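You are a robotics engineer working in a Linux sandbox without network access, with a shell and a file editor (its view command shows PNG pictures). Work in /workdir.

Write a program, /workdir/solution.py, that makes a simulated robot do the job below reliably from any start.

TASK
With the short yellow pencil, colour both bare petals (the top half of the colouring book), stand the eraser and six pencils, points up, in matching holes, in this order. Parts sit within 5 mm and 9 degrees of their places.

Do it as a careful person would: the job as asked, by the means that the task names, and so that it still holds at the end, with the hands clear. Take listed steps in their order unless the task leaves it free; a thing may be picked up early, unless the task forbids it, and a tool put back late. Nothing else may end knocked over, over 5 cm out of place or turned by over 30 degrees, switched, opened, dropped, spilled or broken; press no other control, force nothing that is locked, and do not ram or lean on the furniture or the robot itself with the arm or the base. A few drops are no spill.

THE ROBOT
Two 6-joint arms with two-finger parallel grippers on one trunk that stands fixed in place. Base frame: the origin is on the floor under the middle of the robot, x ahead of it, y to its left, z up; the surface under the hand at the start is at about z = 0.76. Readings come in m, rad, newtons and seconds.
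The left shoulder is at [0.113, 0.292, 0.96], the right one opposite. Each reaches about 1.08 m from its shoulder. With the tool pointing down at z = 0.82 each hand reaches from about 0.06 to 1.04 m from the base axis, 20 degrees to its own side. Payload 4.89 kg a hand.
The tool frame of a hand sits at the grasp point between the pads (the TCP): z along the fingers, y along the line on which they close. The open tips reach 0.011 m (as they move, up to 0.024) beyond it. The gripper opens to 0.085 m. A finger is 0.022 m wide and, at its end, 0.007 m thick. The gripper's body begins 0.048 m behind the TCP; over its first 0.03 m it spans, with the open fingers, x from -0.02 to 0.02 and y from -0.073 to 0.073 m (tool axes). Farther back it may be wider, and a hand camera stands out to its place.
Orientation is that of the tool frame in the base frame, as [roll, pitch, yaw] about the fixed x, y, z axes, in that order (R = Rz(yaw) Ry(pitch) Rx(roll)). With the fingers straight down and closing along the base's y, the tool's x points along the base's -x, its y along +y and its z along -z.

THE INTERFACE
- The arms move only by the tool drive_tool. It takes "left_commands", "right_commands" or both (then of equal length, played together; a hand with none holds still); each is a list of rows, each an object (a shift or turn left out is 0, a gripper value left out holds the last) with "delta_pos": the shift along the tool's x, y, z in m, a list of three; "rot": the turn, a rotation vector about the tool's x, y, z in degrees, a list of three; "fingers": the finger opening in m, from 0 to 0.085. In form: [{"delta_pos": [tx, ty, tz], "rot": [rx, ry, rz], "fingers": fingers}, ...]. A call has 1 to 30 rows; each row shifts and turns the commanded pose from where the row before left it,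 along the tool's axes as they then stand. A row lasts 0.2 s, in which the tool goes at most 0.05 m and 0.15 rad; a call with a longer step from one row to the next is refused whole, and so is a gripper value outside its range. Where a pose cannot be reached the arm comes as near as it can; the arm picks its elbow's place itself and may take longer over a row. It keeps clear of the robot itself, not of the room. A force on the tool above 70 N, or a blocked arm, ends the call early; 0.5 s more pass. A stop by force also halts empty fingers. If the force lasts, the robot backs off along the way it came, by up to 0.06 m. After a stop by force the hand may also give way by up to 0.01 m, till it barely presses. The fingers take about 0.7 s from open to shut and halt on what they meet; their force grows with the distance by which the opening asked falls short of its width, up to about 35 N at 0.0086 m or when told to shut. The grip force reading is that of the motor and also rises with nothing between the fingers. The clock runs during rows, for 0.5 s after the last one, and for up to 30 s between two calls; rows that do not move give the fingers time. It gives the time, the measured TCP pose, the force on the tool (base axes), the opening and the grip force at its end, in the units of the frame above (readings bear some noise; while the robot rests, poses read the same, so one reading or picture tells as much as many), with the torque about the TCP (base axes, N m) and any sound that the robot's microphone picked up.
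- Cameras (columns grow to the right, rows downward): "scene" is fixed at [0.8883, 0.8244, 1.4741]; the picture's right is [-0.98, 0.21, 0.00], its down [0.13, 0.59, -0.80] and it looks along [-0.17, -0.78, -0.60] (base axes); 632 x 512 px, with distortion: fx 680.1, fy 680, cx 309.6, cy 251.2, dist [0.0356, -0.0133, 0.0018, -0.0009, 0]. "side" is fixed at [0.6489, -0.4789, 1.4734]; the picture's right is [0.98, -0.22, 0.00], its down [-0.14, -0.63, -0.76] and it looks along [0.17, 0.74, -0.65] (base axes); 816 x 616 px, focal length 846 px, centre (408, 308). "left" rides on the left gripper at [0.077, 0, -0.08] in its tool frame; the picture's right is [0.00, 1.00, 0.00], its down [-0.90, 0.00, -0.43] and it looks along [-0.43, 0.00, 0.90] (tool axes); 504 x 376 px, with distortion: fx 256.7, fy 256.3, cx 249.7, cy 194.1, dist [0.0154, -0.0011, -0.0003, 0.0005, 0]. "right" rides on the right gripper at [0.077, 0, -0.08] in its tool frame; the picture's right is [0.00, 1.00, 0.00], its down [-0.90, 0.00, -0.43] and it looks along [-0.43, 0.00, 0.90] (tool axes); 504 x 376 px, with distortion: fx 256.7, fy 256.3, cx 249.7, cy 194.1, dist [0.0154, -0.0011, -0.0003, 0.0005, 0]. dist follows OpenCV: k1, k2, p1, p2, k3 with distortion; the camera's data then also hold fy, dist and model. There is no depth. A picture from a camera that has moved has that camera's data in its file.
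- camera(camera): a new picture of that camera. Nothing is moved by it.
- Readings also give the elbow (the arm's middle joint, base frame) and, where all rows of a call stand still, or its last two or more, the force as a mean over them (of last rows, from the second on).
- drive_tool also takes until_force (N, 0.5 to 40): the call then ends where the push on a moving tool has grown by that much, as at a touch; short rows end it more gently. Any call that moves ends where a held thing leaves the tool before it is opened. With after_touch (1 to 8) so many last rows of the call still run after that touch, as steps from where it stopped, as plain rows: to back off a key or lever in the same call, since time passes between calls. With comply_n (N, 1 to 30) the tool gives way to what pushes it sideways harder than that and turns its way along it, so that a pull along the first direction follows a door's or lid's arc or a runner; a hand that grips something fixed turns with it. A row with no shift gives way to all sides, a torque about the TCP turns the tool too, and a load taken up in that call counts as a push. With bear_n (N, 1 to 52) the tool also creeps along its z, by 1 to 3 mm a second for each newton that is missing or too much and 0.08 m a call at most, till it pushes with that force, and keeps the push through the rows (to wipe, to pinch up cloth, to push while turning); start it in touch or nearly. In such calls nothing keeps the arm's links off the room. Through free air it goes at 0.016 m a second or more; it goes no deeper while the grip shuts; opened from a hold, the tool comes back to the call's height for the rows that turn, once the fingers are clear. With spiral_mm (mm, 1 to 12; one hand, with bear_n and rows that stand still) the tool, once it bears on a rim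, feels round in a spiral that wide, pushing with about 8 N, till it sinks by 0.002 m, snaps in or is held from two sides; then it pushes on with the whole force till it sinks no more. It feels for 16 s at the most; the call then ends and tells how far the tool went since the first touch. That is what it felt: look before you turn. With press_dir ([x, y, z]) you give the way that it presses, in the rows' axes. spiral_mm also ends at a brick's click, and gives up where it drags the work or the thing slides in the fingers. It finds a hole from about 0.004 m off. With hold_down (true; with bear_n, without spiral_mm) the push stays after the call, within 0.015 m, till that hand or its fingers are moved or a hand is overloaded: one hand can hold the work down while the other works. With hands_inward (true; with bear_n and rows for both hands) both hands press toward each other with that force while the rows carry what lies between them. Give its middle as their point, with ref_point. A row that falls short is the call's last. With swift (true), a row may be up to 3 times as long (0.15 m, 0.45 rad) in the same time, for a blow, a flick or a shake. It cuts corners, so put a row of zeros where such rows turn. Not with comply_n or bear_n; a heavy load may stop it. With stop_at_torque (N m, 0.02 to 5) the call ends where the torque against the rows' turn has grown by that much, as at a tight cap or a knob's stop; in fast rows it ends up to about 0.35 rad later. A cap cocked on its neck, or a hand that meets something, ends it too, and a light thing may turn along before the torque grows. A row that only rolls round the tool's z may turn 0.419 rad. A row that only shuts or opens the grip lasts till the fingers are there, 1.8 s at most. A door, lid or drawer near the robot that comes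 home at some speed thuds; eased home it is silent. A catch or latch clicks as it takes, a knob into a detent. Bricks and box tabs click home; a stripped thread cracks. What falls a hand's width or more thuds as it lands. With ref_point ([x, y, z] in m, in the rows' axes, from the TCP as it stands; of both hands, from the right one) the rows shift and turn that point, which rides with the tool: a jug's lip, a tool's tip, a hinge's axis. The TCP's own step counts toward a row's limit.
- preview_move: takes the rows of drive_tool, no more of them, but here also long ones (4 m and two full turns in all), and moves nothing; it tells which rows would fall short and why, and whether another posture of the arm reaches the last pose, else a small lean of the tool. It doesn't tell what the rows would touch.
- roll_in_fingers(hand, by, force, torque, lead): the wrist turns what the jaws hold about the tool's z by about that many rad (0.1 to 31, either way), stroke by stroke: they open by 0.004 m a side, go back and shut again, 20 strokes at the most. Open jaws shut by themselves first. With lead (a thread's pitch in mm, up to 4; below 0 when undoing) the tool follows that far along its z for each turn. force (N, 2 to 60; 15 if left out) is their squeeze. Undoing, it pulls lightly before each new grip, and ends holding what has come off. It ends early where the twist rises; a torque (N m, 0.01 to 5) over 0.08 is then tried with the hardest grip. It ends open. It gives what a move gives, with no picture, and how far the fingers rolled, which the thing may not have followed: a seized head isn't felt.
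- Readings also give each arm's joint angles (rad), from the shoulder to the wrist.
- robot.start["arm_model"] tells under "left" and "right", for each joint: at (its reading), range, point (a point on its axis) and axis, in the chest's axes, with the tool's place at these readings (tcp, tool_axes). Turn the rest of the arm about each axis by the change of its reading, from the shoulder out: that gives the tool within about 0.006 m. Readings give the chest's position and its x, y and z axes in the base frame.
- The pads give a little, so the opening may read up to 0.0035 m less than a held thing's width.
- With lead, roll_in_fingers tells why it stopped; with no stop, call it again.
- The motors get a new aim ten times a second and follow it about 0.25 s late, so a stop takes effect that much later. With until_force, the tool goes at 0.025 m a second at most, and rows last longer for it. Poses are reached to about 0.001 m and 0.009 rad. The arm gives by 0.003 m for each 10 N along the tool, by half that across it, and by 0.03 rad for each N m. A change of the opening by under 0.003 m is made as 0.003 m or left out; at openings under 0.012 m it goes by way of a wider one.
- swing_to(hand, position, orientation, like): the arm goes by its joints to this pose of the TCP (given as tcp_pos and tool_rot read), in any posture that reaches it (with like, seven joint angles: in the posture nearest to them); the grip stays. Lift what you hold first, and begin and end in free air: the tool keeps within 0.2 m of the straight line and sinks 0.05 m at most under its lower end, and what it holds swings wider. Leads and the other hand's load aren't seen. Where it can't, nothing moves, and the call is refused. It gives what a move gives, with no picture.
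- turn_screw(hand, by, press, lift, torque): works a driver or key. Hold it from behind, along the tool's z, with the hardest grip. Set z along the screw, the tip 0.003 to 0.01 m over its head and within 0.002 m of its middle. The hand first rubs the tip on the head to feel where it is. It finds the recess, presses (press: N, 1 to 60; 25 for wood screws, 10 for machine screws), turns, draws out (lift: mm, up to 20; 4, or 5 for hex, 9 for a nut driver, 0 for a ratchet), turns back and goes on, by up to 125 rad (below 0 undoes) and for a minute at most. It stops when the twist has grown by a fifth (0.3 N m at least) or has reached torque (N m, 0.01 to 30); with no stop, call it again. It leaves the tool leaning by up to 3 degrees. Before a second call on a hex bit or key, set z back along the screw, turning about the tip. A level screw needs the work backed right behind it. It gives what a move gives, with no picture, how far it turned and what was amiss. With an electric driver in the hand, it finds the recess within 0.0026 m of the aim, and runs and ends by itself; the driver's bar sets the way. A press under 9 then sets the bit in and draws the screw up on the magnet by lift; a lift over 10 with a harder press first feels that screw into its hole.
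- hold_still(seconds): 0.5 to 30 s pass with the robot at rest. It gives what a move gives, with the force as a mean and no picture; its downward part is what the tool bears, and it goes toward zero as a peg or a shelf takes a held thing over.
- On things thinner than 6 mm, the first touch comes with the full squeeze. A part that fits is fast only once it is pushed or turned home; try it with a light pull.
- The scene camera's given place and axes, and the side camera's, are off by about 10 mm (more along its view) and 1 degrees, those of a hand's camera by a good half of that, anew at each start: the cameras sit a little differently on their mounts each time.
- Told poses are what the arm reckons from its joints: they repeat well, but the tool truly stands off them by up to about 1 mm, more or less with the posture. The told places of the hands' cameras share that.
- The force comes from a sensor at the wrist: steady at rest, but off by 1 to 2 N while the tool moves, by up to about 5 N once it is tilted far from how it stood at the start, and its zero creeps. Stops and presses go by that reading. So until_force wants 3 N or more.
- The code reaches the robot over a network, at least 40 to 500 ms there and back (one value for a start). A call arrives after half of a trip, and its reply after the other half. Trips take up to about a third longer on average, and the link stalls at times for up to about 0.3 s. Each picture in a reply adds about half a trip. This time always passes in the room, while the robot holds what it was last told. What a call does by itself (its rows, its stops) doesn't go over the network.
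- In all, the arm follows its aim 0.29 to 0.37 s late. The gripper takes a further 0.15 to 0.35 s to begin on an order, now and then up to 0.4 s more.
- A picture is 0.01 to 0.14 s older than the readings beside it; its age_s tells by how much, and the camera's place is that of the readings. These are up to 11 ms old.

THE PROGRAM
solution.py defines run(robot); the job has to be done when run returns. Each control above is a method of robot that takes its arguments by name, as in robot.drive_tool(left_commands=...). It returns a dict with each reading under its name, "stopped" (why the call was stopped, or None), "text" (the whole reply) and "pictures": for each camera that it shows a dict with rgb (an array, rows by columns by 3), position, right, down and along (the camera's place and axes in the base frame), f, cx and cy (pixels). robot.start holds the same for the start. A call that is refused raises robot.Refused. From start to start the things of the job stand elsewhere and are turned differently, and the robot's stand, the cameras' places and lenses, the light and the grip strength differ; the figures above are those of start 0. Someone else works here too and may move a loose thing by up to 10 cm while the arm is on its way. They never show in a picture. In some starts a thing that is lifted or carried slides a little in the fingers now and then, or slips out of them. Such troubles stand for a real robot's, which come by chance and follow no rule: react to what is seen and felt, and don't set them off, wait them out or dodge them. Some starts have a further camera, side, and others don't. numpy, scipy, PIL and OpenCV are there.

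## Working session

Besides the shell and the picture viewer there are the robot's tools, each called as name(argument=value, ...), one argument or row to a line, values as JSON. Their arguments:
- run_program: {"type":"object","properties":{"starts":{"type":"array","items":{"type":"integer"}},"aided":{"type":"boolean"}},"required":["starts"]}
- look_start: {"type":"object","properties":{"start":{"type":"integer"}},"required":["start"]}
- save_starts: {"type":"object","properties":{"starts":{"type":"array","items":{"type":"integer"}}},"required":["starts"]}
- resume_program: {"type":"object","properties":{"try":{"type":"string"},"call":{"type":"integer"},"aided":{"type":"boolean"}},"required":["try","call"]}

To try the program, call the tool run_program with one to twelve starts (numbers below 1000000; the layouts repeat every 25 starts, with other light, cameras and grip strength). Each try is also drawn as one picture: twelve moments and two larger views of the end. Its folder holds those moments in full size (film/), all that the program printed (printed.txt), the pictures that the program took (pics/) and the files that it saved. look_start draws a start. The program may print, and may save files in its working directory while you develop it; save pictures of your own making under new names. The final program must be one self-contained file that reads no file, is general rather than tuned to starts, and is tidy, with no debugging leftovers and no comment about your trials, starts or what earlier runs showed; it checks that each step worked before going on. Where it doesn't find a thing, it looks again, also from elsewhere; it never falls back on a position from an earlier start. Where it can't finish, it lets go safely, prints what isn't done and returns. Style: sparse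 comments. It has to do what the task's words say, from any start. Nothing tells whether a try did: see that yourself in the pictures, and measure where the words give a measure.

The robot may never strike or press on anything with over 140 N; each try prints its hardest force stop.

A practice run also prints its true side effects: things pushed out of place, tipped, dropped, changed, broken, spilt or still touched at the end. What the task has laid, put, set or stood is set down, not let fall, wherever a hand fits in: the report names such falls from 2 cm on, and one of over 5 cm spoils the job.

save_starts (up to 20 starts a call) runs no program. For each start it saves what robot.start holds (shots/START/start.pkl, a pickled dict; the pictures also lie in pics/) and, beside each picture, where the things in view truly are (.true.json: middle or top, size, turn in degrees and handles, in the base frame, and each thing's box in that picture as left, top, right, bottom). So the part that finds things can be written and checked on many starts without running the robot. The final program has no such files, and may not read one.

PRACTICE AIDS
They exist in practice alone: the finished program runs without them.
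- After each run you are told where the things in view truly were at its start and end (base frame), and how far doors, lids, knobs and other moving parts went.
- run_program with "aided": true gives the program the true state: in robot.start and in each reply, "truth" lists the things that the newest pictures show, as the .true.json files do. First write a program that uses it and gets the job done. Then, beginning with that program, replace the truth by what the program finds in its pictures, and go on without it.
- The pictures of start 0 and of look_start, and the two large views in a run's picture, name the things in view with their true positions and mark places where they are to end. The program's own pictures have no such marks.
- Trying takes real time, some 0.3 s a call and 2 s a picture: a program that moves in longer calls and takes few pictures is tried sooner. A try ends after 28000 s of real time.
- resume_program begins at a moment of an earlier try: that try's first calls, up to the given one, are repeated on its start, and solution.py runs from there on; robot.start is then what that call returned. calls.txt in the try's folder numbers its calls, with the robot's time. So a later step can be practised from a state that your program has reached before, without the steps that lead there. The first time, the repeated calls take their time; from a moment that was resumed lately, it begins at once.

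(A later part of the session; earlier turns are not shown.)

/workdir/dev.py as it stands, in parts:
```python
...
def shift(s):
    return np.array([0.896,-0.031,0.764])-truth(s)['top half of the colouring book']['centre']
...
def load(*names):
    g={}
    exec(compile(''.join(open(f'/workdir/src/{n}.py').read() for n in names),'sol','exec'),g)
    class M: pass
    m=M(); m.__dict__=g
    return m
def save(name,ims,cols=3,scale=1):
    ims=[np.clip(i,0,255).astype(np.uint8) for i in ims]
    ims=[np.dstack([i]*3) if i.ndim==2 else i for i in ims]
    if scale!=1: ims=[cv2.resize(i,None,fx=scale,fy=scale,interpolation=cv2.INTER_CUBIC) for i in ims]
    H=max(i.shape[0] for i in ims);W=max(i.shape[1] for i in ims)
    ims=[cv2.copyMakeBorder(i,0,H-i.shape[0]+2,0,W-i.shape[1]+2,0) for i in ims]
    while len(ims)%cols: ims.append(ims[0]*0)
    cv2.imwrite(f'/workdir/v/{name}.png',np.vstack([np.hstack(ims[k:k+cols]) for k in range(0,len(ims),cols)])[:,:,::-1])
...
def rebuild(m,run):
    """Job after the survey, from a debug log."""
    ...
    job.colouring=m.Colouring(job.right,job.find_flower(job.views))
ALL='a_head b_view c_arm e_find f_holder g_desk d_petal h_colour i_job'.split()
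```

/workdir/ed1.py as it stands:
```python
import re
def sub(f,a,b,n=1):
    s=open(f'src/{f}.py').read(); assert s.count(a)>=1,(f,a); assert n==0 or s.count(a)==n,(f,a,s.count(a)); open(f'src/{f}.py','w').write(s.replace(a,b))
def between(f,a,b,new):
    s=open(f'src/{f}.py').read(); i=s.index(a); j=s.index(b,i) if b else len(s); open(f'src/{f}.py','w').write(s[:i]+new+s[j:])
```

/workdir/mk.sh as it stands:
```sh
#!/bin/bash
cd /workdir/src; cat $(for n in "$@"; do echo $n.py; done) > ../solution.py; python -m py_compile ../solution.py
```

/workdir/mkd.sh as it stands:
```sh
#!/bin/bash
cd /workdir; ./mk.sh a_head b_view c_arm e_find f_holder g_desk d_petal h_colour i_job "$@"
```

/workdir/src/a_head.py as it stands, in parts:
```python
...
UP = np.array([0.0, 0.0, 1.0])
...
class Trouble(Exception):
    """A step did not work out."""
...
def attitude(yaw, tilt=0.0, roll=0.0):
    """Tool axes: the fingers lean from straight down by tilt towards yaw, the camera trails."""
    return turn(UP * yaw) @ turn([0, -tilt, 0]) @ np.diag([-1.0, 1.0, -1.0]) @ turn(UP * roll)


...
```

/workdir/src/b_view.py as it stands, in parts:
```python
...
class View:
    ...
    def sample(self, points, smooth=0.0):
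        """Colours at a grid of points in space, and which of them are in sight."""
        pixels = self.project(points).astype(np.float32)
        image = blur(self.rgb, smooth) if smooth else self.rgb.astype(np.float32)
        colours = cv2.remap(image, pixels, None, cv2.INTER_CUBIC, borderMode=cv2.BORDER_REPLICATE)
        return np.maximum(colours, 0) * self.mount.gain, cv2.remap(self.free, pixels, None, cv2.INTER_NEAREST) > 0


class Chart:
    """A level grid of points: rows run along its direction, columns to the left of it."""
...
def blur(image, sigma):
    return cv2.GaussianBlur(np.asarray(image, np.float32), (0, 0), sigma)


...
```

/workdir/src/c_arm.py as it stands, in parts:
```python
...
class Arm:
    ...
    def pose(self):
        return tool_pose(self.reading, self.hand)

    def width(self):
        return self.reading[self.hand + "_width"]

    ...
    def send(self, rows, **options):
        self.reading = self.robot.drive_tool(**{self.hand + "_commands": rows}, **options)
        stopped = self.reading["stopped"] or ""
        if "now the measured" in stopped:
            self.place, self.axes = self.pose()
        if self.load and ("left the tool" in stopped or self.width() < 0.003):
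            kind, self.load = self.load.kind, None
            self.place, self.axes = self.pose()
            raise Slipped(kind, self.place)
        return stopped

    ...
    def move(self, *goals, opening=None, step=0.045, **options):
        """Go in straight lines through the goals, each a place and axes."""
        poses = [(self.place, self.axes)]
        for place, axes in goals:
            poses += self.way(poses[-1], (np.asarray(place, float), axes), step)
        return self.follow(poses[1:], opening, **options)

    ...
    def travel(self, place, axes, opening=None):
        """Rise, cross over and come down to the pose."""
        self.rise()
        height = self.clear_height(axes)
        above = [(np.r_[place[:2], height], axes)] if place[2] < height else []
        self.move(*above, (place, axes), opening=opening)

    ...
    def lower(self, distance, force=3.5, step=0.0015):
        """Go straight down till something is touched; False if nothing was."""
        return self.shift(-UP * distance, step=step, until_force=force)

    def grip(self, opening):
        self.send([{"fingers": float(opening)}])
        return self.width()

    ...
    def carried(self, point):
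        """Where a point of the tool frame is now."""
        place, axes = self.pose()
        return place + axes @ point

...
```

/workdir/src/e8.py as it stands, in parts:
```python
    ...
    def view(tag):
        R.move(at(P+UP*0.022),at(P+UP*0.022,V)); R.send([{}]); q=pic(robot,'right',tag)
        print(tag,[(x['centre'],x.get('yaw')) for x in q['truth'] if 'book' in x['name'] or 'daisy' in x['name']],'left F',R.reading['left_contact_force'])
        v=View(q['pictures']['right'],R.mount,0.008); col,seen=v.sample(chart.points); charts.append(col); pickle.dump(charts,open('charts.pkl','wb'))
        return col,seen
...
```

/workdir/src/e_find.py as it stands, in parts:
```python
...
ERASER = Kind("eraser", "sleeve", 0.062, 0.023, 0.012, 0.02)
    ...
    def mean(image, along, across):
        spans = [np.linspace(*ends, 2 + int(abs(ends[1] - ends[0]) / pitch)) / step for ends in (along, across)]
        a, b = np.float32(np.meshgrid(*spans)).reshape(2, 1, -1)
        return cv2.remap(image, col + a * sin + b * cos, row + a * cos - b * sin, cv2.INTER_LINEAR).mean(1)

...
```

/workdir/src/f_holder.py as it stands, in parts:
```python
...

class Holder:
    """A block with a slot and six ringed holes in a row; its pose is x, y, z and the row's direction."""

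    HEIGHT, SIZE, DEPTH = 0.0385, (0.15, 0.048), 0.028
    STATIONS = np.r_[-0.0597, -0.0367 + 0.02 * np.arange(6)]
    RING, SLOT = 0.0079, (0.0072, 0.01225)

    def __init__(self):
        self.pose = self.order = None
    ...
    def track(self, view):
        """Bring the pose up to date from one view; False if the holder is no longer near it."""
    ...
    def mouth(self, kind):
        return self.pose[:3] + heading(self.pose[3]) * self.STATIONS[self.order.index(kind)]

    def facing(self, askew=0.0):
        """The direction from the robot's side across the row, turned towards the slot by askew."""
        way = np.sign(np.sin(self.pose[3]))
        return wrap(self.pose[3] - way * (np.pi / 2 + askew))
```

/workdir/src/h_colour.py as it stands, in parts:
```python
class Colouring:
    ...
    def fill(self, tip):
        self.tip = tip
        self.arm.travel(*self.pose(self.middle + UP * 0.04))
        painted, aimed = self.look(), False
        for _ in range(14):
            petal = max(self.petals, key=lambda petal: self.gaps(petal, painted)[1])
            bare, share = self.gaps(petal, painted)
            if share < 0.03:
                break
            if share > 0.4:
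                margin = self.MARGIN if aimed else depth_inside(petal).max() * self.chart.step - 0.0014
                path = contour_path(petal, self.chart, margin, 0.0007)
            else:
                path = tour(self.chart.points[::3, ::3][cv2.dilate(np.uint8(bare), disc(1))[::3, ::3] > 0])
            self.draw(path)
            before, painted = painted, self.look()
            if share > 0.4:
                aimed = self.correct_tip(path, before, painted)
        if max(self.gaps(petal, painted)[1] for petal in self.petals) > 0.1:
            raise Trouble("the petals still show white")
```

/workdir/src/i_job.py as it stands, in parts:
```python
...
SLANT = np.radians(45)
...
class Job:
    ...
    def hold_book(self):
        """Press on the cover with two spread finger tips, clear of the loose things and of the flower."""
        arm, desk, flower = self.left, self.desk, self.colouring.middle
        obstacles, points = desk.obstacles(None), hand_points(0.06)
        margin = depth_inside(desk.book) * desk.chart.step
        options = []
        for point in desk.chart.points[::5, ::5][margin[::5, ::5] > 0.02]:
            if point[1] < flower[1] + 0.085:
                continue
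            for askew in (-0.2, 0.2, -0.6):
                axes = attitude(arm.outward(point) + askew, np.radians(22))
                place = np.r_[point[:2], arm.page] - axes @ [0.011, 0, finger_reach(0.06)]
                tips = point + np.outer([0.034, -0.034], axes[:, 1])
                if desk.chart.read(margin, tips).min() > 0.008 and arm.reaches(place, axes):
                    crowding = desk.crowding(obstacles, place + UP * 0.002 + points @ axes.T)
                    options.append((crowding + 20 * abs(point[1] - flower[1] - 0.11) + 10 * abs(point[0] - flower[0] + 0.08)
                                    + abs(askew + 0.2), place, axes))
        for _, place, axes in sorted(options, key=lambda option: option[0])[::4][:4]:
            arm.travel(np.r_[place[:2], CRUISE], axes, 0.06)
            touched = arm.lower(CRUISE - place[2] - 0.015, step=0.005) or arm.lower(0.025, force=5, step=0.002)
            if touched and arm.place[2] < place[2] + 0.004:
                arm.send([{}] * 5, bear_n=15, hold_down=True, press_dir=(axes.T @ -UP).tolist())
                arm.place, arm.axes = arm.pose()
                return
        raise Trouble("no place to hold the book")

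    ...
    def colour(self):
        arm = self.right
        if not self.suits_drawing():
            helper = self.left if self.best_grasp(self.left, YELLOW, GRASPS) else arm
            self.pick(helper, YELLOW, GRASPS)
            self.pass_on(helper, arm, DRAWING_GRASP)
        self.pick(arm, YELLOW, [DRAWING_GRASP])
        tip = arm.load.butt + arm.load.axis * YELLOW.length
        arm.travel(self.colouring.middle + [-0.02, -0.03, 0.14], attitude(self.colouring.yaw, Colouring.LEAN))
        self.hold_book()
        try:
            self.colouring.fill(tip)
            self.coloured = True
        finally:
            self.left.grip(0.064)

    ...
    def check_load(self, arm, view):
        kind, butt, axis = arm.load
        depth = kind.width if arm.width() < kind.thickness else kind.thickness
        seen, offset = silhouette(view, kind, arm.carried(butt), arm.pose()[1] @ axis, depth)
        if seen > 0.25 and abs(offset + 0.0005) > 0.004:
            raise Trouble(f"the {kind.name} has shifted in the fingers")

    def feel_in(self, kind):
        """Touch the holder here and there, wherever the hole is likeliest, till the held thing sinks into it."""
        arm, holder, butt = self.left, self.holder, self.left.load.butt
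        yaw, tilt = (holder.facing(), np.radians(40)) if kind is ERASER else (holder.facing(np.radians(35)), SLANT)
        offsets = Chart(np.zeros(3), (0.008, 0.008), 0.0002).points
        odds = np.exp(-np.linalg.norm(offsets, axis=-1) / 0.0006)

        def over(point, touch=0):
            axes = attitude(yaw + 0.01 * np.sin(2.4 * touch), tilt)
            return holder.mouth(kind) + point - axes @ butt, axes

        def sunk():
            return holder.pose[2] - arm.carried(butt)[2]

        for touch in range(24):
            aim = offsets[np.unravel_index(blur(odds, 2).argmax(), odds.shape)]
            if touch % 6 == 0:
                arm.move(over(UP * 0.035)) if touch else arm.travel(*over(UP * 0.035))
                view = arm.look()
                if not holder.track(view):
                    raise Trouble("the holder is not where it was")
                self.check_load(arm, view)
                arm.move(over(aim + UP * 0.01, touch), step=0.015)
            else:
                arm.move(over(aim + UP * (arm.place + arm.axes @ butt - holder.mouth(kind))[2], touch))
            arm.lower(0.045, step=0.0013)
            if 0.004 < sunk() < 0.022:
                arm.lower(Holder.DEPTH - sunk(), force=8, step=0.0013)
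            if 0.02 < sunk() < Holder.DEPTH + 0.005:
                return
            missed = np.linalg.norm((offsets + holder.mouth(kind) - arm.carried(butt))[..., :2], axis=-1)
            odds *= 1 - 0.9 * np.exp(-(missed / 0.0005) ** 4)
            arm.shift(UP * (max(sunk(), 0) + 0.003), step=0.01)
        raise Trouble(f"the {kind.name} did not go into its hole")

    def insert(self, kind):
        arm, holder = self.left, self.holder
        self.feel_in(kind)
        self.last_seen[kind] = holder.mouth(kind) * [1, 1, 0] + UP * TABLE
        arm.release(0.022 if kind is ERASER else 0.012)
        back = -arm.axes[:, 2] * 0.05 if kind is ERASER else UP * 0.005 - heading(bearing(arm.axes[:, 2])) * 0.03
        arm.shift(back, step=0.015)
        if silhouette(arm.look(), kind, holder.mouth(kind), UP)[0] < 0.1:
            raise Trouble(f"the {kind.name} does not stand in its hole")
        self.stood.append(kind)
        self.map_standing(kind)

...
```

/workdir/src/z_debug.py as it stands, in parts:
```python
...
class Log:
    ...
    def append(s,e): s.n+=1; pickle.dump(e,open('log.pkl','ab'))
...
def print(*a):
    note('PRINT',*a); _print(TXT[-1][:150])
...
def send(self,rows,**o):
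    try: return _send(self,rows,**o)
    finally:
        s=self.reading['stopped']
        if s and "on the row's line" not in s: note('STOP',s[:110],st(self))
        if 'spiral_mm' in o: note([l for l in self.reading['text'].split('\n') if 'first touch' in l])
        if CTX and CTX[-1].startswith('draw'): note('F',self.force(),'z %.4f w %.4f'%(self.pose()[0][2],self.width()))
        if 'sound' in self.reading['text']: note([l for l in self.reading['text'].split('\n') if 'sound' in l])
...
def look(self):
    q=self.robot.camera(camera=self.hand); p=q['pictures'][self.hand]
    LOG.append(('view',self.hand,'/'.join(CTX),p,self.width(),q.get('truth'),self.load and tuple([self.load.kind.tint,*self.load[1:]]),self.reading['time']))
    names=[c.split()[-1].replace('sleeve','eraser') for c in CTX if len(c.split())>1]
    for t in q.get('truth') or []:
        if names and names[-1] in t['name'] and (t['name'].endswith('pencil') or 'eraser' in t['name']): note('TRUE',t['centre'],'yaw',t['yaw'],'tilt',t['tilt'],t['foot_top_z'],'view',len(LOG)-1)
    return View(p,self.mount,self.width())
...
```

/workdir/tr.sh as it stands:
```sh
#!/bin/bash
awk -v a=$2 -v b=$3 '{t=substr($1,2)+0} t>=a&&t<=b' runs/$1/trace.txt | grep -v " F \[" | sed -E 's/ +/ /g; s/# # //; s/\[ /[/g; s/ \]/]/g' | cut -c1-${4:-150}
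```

```bash
cd /workdir; ./tr.sh 018_start23 528 585 170; ./tr.sh 018_start23 822 858 170
```

```text
t529 TRUE [0.869, 0.23, 0.763] yaw 94.0 tilt 0 [0.76, 0.767] view 62
t529 spot blue -> True ([0.8679 0.2285 0.7635],1.6355,1.1114)
t529 spot blue -> True ([0.8677 0.2291 0.7635],1.6355,1.1402)
t535 lower left 0.0857 -> False at [0.8665 0.2481 0.813] F[-0.3 -0.2 1.1] w0.0163
t540 lower left 0.0400 -> True at [0.8669 0.2479 0.784] F[-0.3 -0.5 1.3] w0.0163
t541 grip left 0 -> 0.0000 at [0.8669 0.2479 0.7841] F[-0.1 -0.5 1.] w0.0000
t542 grip left 0.0160 -> 0.0160 at [0.8669 0.2479 0.7841] F[-0.3 -0.5 0.9] w0.0160
t542 PRINT stow: missed the blue pencil
t546 spot blue -> True ([0.8754 0.3176 0.7635],1.6385,0.9970)
t546 spot blue -> True ([0.8754 0.317 0.7635],1.6355,1.0100)
t546 choose_stage blue -> [0.5818 0.1608 0.76] 
t546 best_grasp left blue -> G(-0.010,180,0) 
t546 > pick left blue .
t546 best_grasp left blue -> G(-0.010,180,0) 
t549 TRUE [0.876, 0.318, 0.763] yaw 94.0 tilt 0 [0.76, 0.767] view 64
t549 spot blue -> True ([0.8757 0.3173 0.7635],1.6355,1.1438)
t549 spot blue -> True ([0.8757 0.3173 0.7635],1.6355,1.1521)
t555 lower left 0.0857 -> False at [0.8767 0.3059 0.8137] F[-0.4 -1. 1.3] w0.0156
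t560 lower left 0.0400 -> True at [0.8761 0.3064 0.784] F[-0.4 -1.1 1.2] w0.0156
t561 grip left 0 -> 0.0080 at [0.876 0.3064 0.7841] F[-0.3 -0.6 0.9] w0.0080
t562 > lay left ([0.5818 0.1608 0.7635],-0.6356,1.0000)
t569 STOP stopped in row 26 (left hand): the held thing left the tool; the commanded pose is now the measured one at [0.6003 0.1776 0.9003] F[-0.2 0. 0.6] w0.0000
t569 PRINT stow: the blue pencil slipped from the fingers
t574 spot blue -> True ([0.6191 0.1717 0.7635],-1.2286,0.8455)
t574 spot blue -> True ([0.619 0.172 0.7635],-1.2286,0.8561)
t574 choose_stage blue -> [0.5818 0.1608 0.76] 
t574 best_grasp left blue -> G(0.000,0,0) 
t574 > pick left blue .
t574 best_grasp left blue -> G(0.000,0,0) 
t576 TRUE [0.62, 0.174, 0.763] yaw -70.0 tilt 120 [0.758, 0.769] view 66
t576 spot blue -> True ([0.6187 0.1723 0.7635],-1.2216,0.8604)
t576 spot blue -> True ([0.6187 0.1725 0.7635],-1.2216,0.8834)
t582 lower left 0.0857 -> False at [0.6185 0.1724 0.8135] F[-0.2 -0.6 1.] w0.0160
t823 TRUE [0.631, -0.235, 0.763] yaw -177.0 tilt 60 [0.758, 0.769] view 84
t823 spot yellow -> True ([0.6292 -0.2358 0.7635],-3.1016,1.2773)
t823 spot yellow -> True ([0.629 -0.2357 0.7635],-3.0986,1.3056)
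t830 lower left 0.0857 -> False at [0.6288 -0.2364 0.8142] F[0.5 -0.2 1.2] w0.0163
t834 lower left 0.0400 -> True at [0.6287 -0.2357 0.7839] F[0.2 0.3 1.2] w0.0163
t836 grip left 0 -> 0.0080 at [0.6286 -0.2358 0.784] F[-0.3 0.5 1.3] w0.0080
t837 > lay left ([0.5818 0.1608 0.7635],-0.6356,1.0000)
t841 STOP stopped in row 13 (left hand): the held thing left the tool; the commanded pose is now the measured one at [0.5951 0.0511 0.9002] F[0.6 0.2 0.4] w0.0000
t841 PRINT stow: the yellow pencil slipped from the fingers
t845 spot yellow -> True ([0.6237 -0.0023 0.7635],-1.6018,1.0745)
t845 spot yellow -> True ([0.6239 -0.002 0.7635],-1.5998,1.0904)
t845 choose_stage yellow -> [0.5818 0.1608 0.76] 
t845 best_grasp left yellow -> G(0.000,0,0) 
t845 > pick left yellow .
t845 best_grasp left yellow -> G(0.000,0,0) 
t847 TRUE [0.625, 0.0, 0.763] yaw -92.0 tilt 60 [0.758, 0.769] view 86
t847 spot yellow -> True ([0.6237 -0.003 0.7635],-1.5948,1.1440)
t847 spot yellow -> True ([0.6235 -0.0028 0.7635],-1.5998,1.1756)
t854 lower left 0.0857 -> False at [0.6237 -0.0032 0.8139] F[-0.1 0.2 0.8] w0.0163
t858 lower left 0.0400 -> True at [0.624 -0.0029 0.7838] F[0.2 -0.1 1.7] w0.0163
```

```bash
cd /workdir; ./tr.sh 018_start2 262 276 200; ./tr.sh 018_start12 414 422 200; grep -h "gaps\|> colour\|> hold_book" runs/018_start{12,16}/trace.txt | cut -c1-80; cat > paint.py <<'E'
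from dev import *
import sys
m=load(*ALL); ims=[]
for run in sorted(glob.glob(f'runs/{sys.argv[1]}_*')):
    run=run.split('/')[-1]; job=rebuild(m,run); L=job.log
    ks=[k for k,e in enumerate(L) if e[0]=='painted']
    if not ks: continue
    k=ks[-1]; o=L[k][3]; ch=m.Chart(o+[0.035,0.035,0],(0.07,0.07),0.0002); pet=L[k][2]; mid=ch.points[pet[0]|pet[1]].mean(0)
    c,_=job.view(k-1).sample(m.Chart(mid,(0.04,0.04),0.000125).points); ims.append(c*1.2)
save('a',ims,min(len(ims),4))
E
python paint.py 018
```

```text
t266 gaps [0.017, 0.009] [0.027 0.001 0.0222]
t270 grip left 0.0640 -> 0.0611 at [0.877 0.0501 0.7848] F[-0.8 0.1 11.3] w0.0611
t272 PRINT rise: the arm fell short
t274 > lay right ([0.6781 -0.1382 0.7635],-3.0072,1.0000)
t416 grip left 0.0640 -> 0.0599 at [0.7764 0.0074 0.7853] F[-1.3 3.2 15.3] w0.0599
t418 PRINT rise: the arm fell short
t420 > lay right ([0.5707 -0.0924 0.7635],-3.0159,1.0000)
t85 > colour
t157 > colour
t189   > hold_book
t209   gaps [1.0, 1.0] [ 0.03   -0.      0.0208]
t223   gaps [0.811, 1.0] [ 0.0301 -0.      0.021 ]
t244   gaps [0.82, 0.28] [0.0301 0.0012 0.0209]
t266   gaps [0.292, 0.287] [0.0288 0.0018 0.0219]
t290   gaps [0.086, 0.253] [0.0289 0.002  0.0219]
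t309   gaps [0.07, 0.075] [0.0288 0.002  0.0217]
t322   gaps [0.068, 0.056] [0.0288 0.002  0.0217]
t338   gaps [0.036, 0.068] [0.0287 0.002  0.0216]
t349   gaps [0.037, 0.062] [0.0288 0.002  0.0217]
t360   gaps [0.038, 0.064] [0.0287 0.002  0.0216]
t370   gaps [0.031, 0.055] [0.0288 0.002  0.0217]
t381   gaps [0.031, 0.054] [0.0288 0.002  0.0217]
t392   gaps [0.031, 0.055] [0.0287 0.002  0.0216]
t402   gaps [0.028, 0.046] [0.0287 0.002  0.0216]
t413   gaps [0.033, 0.045] [0.0288 0.002  0.0217]
t91 > colour
t175   > hold_book
t194   gaps [1.0, 1.0] [ 0.03   -0.      0.0208]
t209   gaps [0.85, 1.0] [ 0.0305 -0.      0.0214]
t224   gaps [0.849, 0.914] [ 0.0305 -0.      0.0214]
t239   gaps [0.858, 0.664] [ 0.0306 -0.      0.0215]
t263   gaps [0.308, 0.636] [0.0296 0.0017 0.0223]
t285   gaps [0.311, 0.139] [0.0285 0.0007 0.0229]
t312   gaps [0.073, 0.133] [0.0288 0.0015 0.0228]
t328   gaps [0.062, 0.024] [0.0288 0.0015 0.0228]
t342   gaps [0.013, 0.016] [0.0286 0.0015 0.0226]
```

View /workdir/v/a.png

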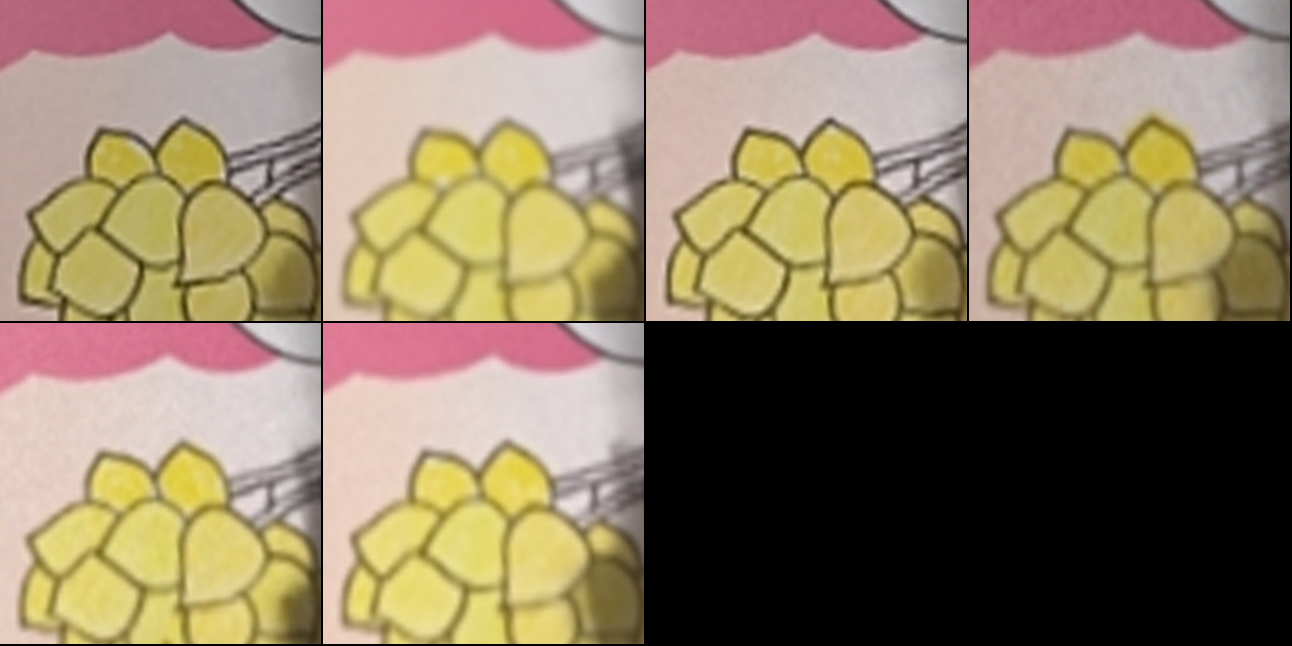

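```bash
cd /workdir; cat > ed.py <<'E'
from ed1 import *
between('i_job','    def feel_in','    def insert','''    def feel_in(self, kind):
        """Touch the holder here and there, wherever the hole is likeliest, till the held thing sinks into it."""
        arm, holder, butt = self.left, self.holder, self.left.load.butt
        yaw, tilt = (holder.facing(), np.radians(40)) if kind is ERASER else (holder.facing(np.radians(35)), SLANT)
        touches, stray = [], np.zeros(3)

        def over(offset, height):
            axes = attitude(yaw + 0.01 * np.sin(2.4 * len(touches)), tilt)
            return holder.mouth(kind) + offset * [1, 1, 0] + UP * height - axes @ butt, axes

        def felt():
            return arm.carried(butt) - holder.mouth(kind)

        arm.travel(*over(stray, 0.035))
        while len(touches) < 24:
            aim = likeliest_hole(touches)
            if len(touches) % 8 == 0:
                if touches:
                    arm.move(over(aim, 0.035))
                view = arm.look()
                if not holder.track(view):
                    raise Trouble("the holder is not where it was")
                self.check_load(arm, view)
                arm.move(over(aim - stray, 0.01), step=0.015)
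            else:
                arm.move(over(aim - stray, touches[-1][2] + 0.003))
            arm.lower(0.045, step=0.0013)
            if -0.022 < felt()[2] < -0.005:
                arm.lower(Holder.DEPTH + felt()[2], force=8, step=0.0013)
            if abs(felt()[2] + Holder.DEPTH) < 0.007:
                return
            touches.append(felt())
            stray += 0.5 * (touches[-1] - aim)
            arm.shift(UP * (max(-felt()[2], 0) + 0.003), step=0.01)
            if abs(touches[-1][2]) > 0.007:
                break
        raise Trouble(f"the {kind.name} did not go into its hole")

''')
sub('f_holder','''class Holder:''','''def likeliest_hole(touches):
    """Where to feel next, after touches that stopped short; they stop deeper on the bevel round the hole."""
    if not touches:
        return np.zeros(3)
    offsets, touches = Chart(np.zeros(3), (0.01, 0.01), 0.0002).points, np.array(touches)
    apart = np.linalg.norm(offsets[..., None, :2] - touches[:, :2], axis=-1)
    tops = touches[:, 2] + np.clip(0.002 - 1.3 * apart, 0, 0.0014)
    cost = np.linalg.norm(offsets, axis=-1) / 0.0007 + len(touches) * tops.var(-1) / 0.001 ** 2
    odds = np.exp(cost.min() - cost) * np.prod(1 - 0.85 * np.exp(-(apart / 0.00045) ** 4), -1)
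    return offsets[np.unravel_index(blur(odds, 1.5).argmax(), odds.shape)]


class Holder:''')
sub('i_job','abs(offset + 0.0005) > 0.004','abs(offset - 0.002 * (kind is ERASER)) > 0.004')
sub('i_job','self.left.grip(0.064)','self.left.ease_off()')
sub('i_job','''                arm.send([{}] * 5, bear_n=15, hold_down=True, press_dir=(axes.T @ -UP).tolist())
                arm.place, arm.axes = arm.pose()
                return
''','''                return arm.bear_down(15)
''')
sub('c_arm','''    def grip(self''','''    def bear_down(self, force):
        """Press straight down and keep pressing."""
        self.send([{}] * 5, bear_n=force, hold_down=True, press_dir=(self.axes.T @ -UP).tolist())
        self.place, self.axes = self.pose()

    def ease_off(self):
        for _ in range(2):
            self.send([{"delta_pos": (self.axes.T @ UP * 0.01).tolist()}] * 2)
        self.place, self.axes = self.pose()

    def grip(self''')
sub('c_arm','self.width() < 0.003','self.width() < 0.0045')
sub('h_colour','for _ in range(14):','for stroke in range(14):')
sub('h_colour','if share < 0.03:','if share < 0.015 + 0.003 * stroke:')
E
python ed.py; cat > t18.py <<'E'
from dev import *
m=load(*ALL); rng=np.random.default_rng(0)
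for sig,cap,ch in ((0.5,0.4,1.0),(1.0,0.4,1.0),(1.0,0.5,0.0),(1.5,0.4,1.0),(1.0,0.3,0.6)):
    N=[]
    for k in range(120):
        H=rng.normal(0,sig,2); b=rng.uniform(-.7,.7,2); T=[]; stray=np.zeros(3); z0=rng.normal(0,.7)
        for n in range(24):
            aim=m.likeliest_hole(T); p=(aim-stray)[:2]*1000+b+rng.uniform(-.5,.5,2); r=np.linalg.norm(p-H)
            if r<cap: break
            T.append(np.r_[p,z0-1.5*max(cap+ch-r,0)+rng.normal(0,.3)]/1000); stray+=0.5*(T[-1]-aim)
        else: n=99
        N.append(n+1)
    print(sig,cap,ch,np.percentile(N,[50,75,90]),np.mean(np.array(N)>24))
E
python t18.py; ./mkd.sh z_debug
```

```text
0.5 0.4 1.0 [4. 7. 9.] 0.0
1.0 0.4 1.0 [ 7. 12. 15.] 0.008333333333333333
1.0 0.5 0.0 [ 10. 100. 100.] 0.275
1.5 0.4 1.0 [ 12.5  20.  100. ] 0.16666666666666666
1.0 0.3 0.6 [ 14. 100. 100.] 0.36666666666666664
```

```bash
cd /workdir; f(){ ./tr.sh $1 $2 $3 250 | grep "lower.*PROBE" | sed -E 's/.*F(\[[^]]*\]) w([0-9.]*).*PROBE/\1 \2/' | tr '\n' ';' ; echo; echo; }; f 018_start9 986 1170; f 018_start23 785 950; f 018_start12 580 665
```

```text
[-1.4 -1.6 -1.8] 0.0068 [-1. 0.2 0.7];[-1. -1.8 -1.9] 0.0068 [-1. 0.1 0.5];[0.2 -2.5 -2.2] 0.0068 [0.5 0.2 -0.5];[-0.4 -2. -2.5] 0.0068 [0.4 -0.1 -0.4];[-0.8 -1.6 -1.7] 0.0068 [-0.1 -0.4 -0.5];[-1.2 -1.5 -1.6] 0.0068 [-0.8 0.9 0.6];[-0.5 -1.7 -1.5] 0.0068 [-0.8 1.1 0.3];[-1.3 -2. -2.1] 0.0068 [-0.9 1.1 0.5];[-0.5 -1.8 -2.3] 0.0068 [-1. 1.3 0.6];[-1.3 -1.6 -2.] 0.0068 [-1. 1.3 0.6];[-1.1 -1.7 -1.8] 0.0068 [-0.4 1.1 0.4];[-0.7 -1.5 -2.] 0.0068 [-0.4 1.1 0.5];[-1. -2. -1.8] 0.0068 [-0.8 0.8 0.6];[-0.6 -1.8 -1.9] 0.0068 [-1. 0.7 0.6];[-1.2 -1.9 -1.9] 0.0068 [-1. 0.8 0.4];[-0.6 -1.7 -2.1] 0.0068 [-1.1 0.7 0.4];[-0.9 -1.9 -2.] 0.0068 [-0.5 1. 0.7];[-0.7 -1.6 -2.2] 0.0068 [-0.5 0.7 0.6];[-1.1 -2.4 -1.7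] 0.0068 [-0.6 0.5 0.6];[-0.3 -2.2 -2.7] 0.0068 [-0.1 -1. -0.6];[-0.8 -2.1 -2.] 0.0068 [0.2 1. 0.6];[-0.9 -2.1 -2.9] 0.0068 [0.5 -0.3 -0.7];[-0.2 -1.9 -1.9] 0.0068 [-0.5 -0.6 -0.7];[-1.2 -1.9 -1.8] 0.0068 [0.7 1.3 0.5];[-0.1 -2.3 -1.6] 0.0068 [0.5 -0.6 -0.6];[-0.4 -1.9 -2.] 0.0068 [-0.6 1. 1.];[-1.1 -2.1 -3.1] 0.0068 [0.2 0.1 -0.6];[-0.8 -2.2 -1.7] 0.0068 [-0. -0.1 -27.8];

[-1.3 -0.1 1.2] 0.0068 [0.5 -0.8 0.3];[-1.6 0.1 1.3] 0.0068 [0.8 -0.9 0.1];[-1.6 0.3 1.1] 0.0068 [0.8 -0.7 -0.];[-1.5 0.1 1.4] 0.0068 [-0.9 0.2 1.1];[-1.8 -0.3 0.4] 0.0068 [0.6 -0.6 -0.4];[-1. 0. 1.5] 0.0068 [0.6 -0.3 -27.7];[-2.4 0.1 1.8] 0.0068 [-0.6 -0.8 2.4];[-1.6 0. 1.5] 0.0068 [-0.7 -0.6 2.2];[-0.9 -0.5 1.7] 0.0068 [0.5 -0.6 1.3];[-1.3 -0.5 1.5] 0.0068 [0.6 -0.7 1.6];[-1.4 -0.4 1.7] 0.0068 [0.3 -0.7 1.2];[-2.2 -0.1 1.1] 0.0068 [0.4 -0.7 0.9];[-1.8 0.2 1.1] 0.0068 [0.5 -0.7 0.9];[-1.5 0.3 0.5] 0.0068 [-0.4 -0.1 1.];[-1.6 -0.7 2.] 0.0068 [0.4 -0.2 -26.2];

[-1.3 3.9 -0.7] 0.0068 [0.7 -0.4 1.2];[-0.7 3.4 -0.3] 0.0068 [0.8 -0.1 1.2];[-1.2 3.8 -1.1] 0.0068 [0.3 -0.2 0.7];[-0.4 3.9 -1.1] 0.0068 [0.4 -0.3 0.7];[-0.1 3.6 0.] 0.0068 [0.2 -0. -26.7];
```

```bash
cd /workdir; cat > ed.py <<'E'
from ed1 import *
sub('f_holder','''    tops = touches[:, 2] + np.clip(0.002 - 1.3 * apart, 0, 0.0014)
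    cost = np.linalg.norm(offsets, axis=-1) / 0.0007 + len(touches) * tops.var(-1) / 0.001 ** 2
    odds = np.exp(cost.min() - cost) * np.prod(1 - 0.85 * np.exp(-(apart / 0.00045) ** 4), -1)
''','''    tops = [touches[:, 2] + np.clip(bevel - 1.3 * apart, 0, 0.0013) for bevel in (0, 0.0014, 0.002)]
    misfit = len(touches) * np.var(tops, -1) / 0.0008 ** 2
    odds = np.exp(misfit.min() - misfit).sum(0) * np.exp(-np.linalg.norm(offsets, axis=-1) / 0.0008)
    odds *= np.prod(1 - 0.9 * np.exp(-(apart / 0.0005) ** 4), -1)
''')
sub('i_job','''            if -0.022 < felt()[2] < -0.005:
                arm.lower(Holder.DEPTH + felt()[2], force=8, step=0.0013)
''','''            if felt()[2] > -0.022 and not arm.lower(0.006, force=10, step=0.0008):
                arm.lower(Holder.DEPTH, force=6, step=0.0013)
''')
E
python ed.py; python t18.py; ./mkd.sh z_debug
```

```text
0.5 0.4 1.0 [4. 6. 9.] 0.0
1.0 0.4 1.0 [ 6. 10. 13.] 0.03333333333333333
1.0 0.5 0.0 [  8.   16.5 100. ] 0.15
1.5 0.4 1.0 [ 10.    19.25 100.  ] 0.19166666666666668
1.0 0.3 0.6 [ 17. 100. 100.] 0.35833333333333334
```

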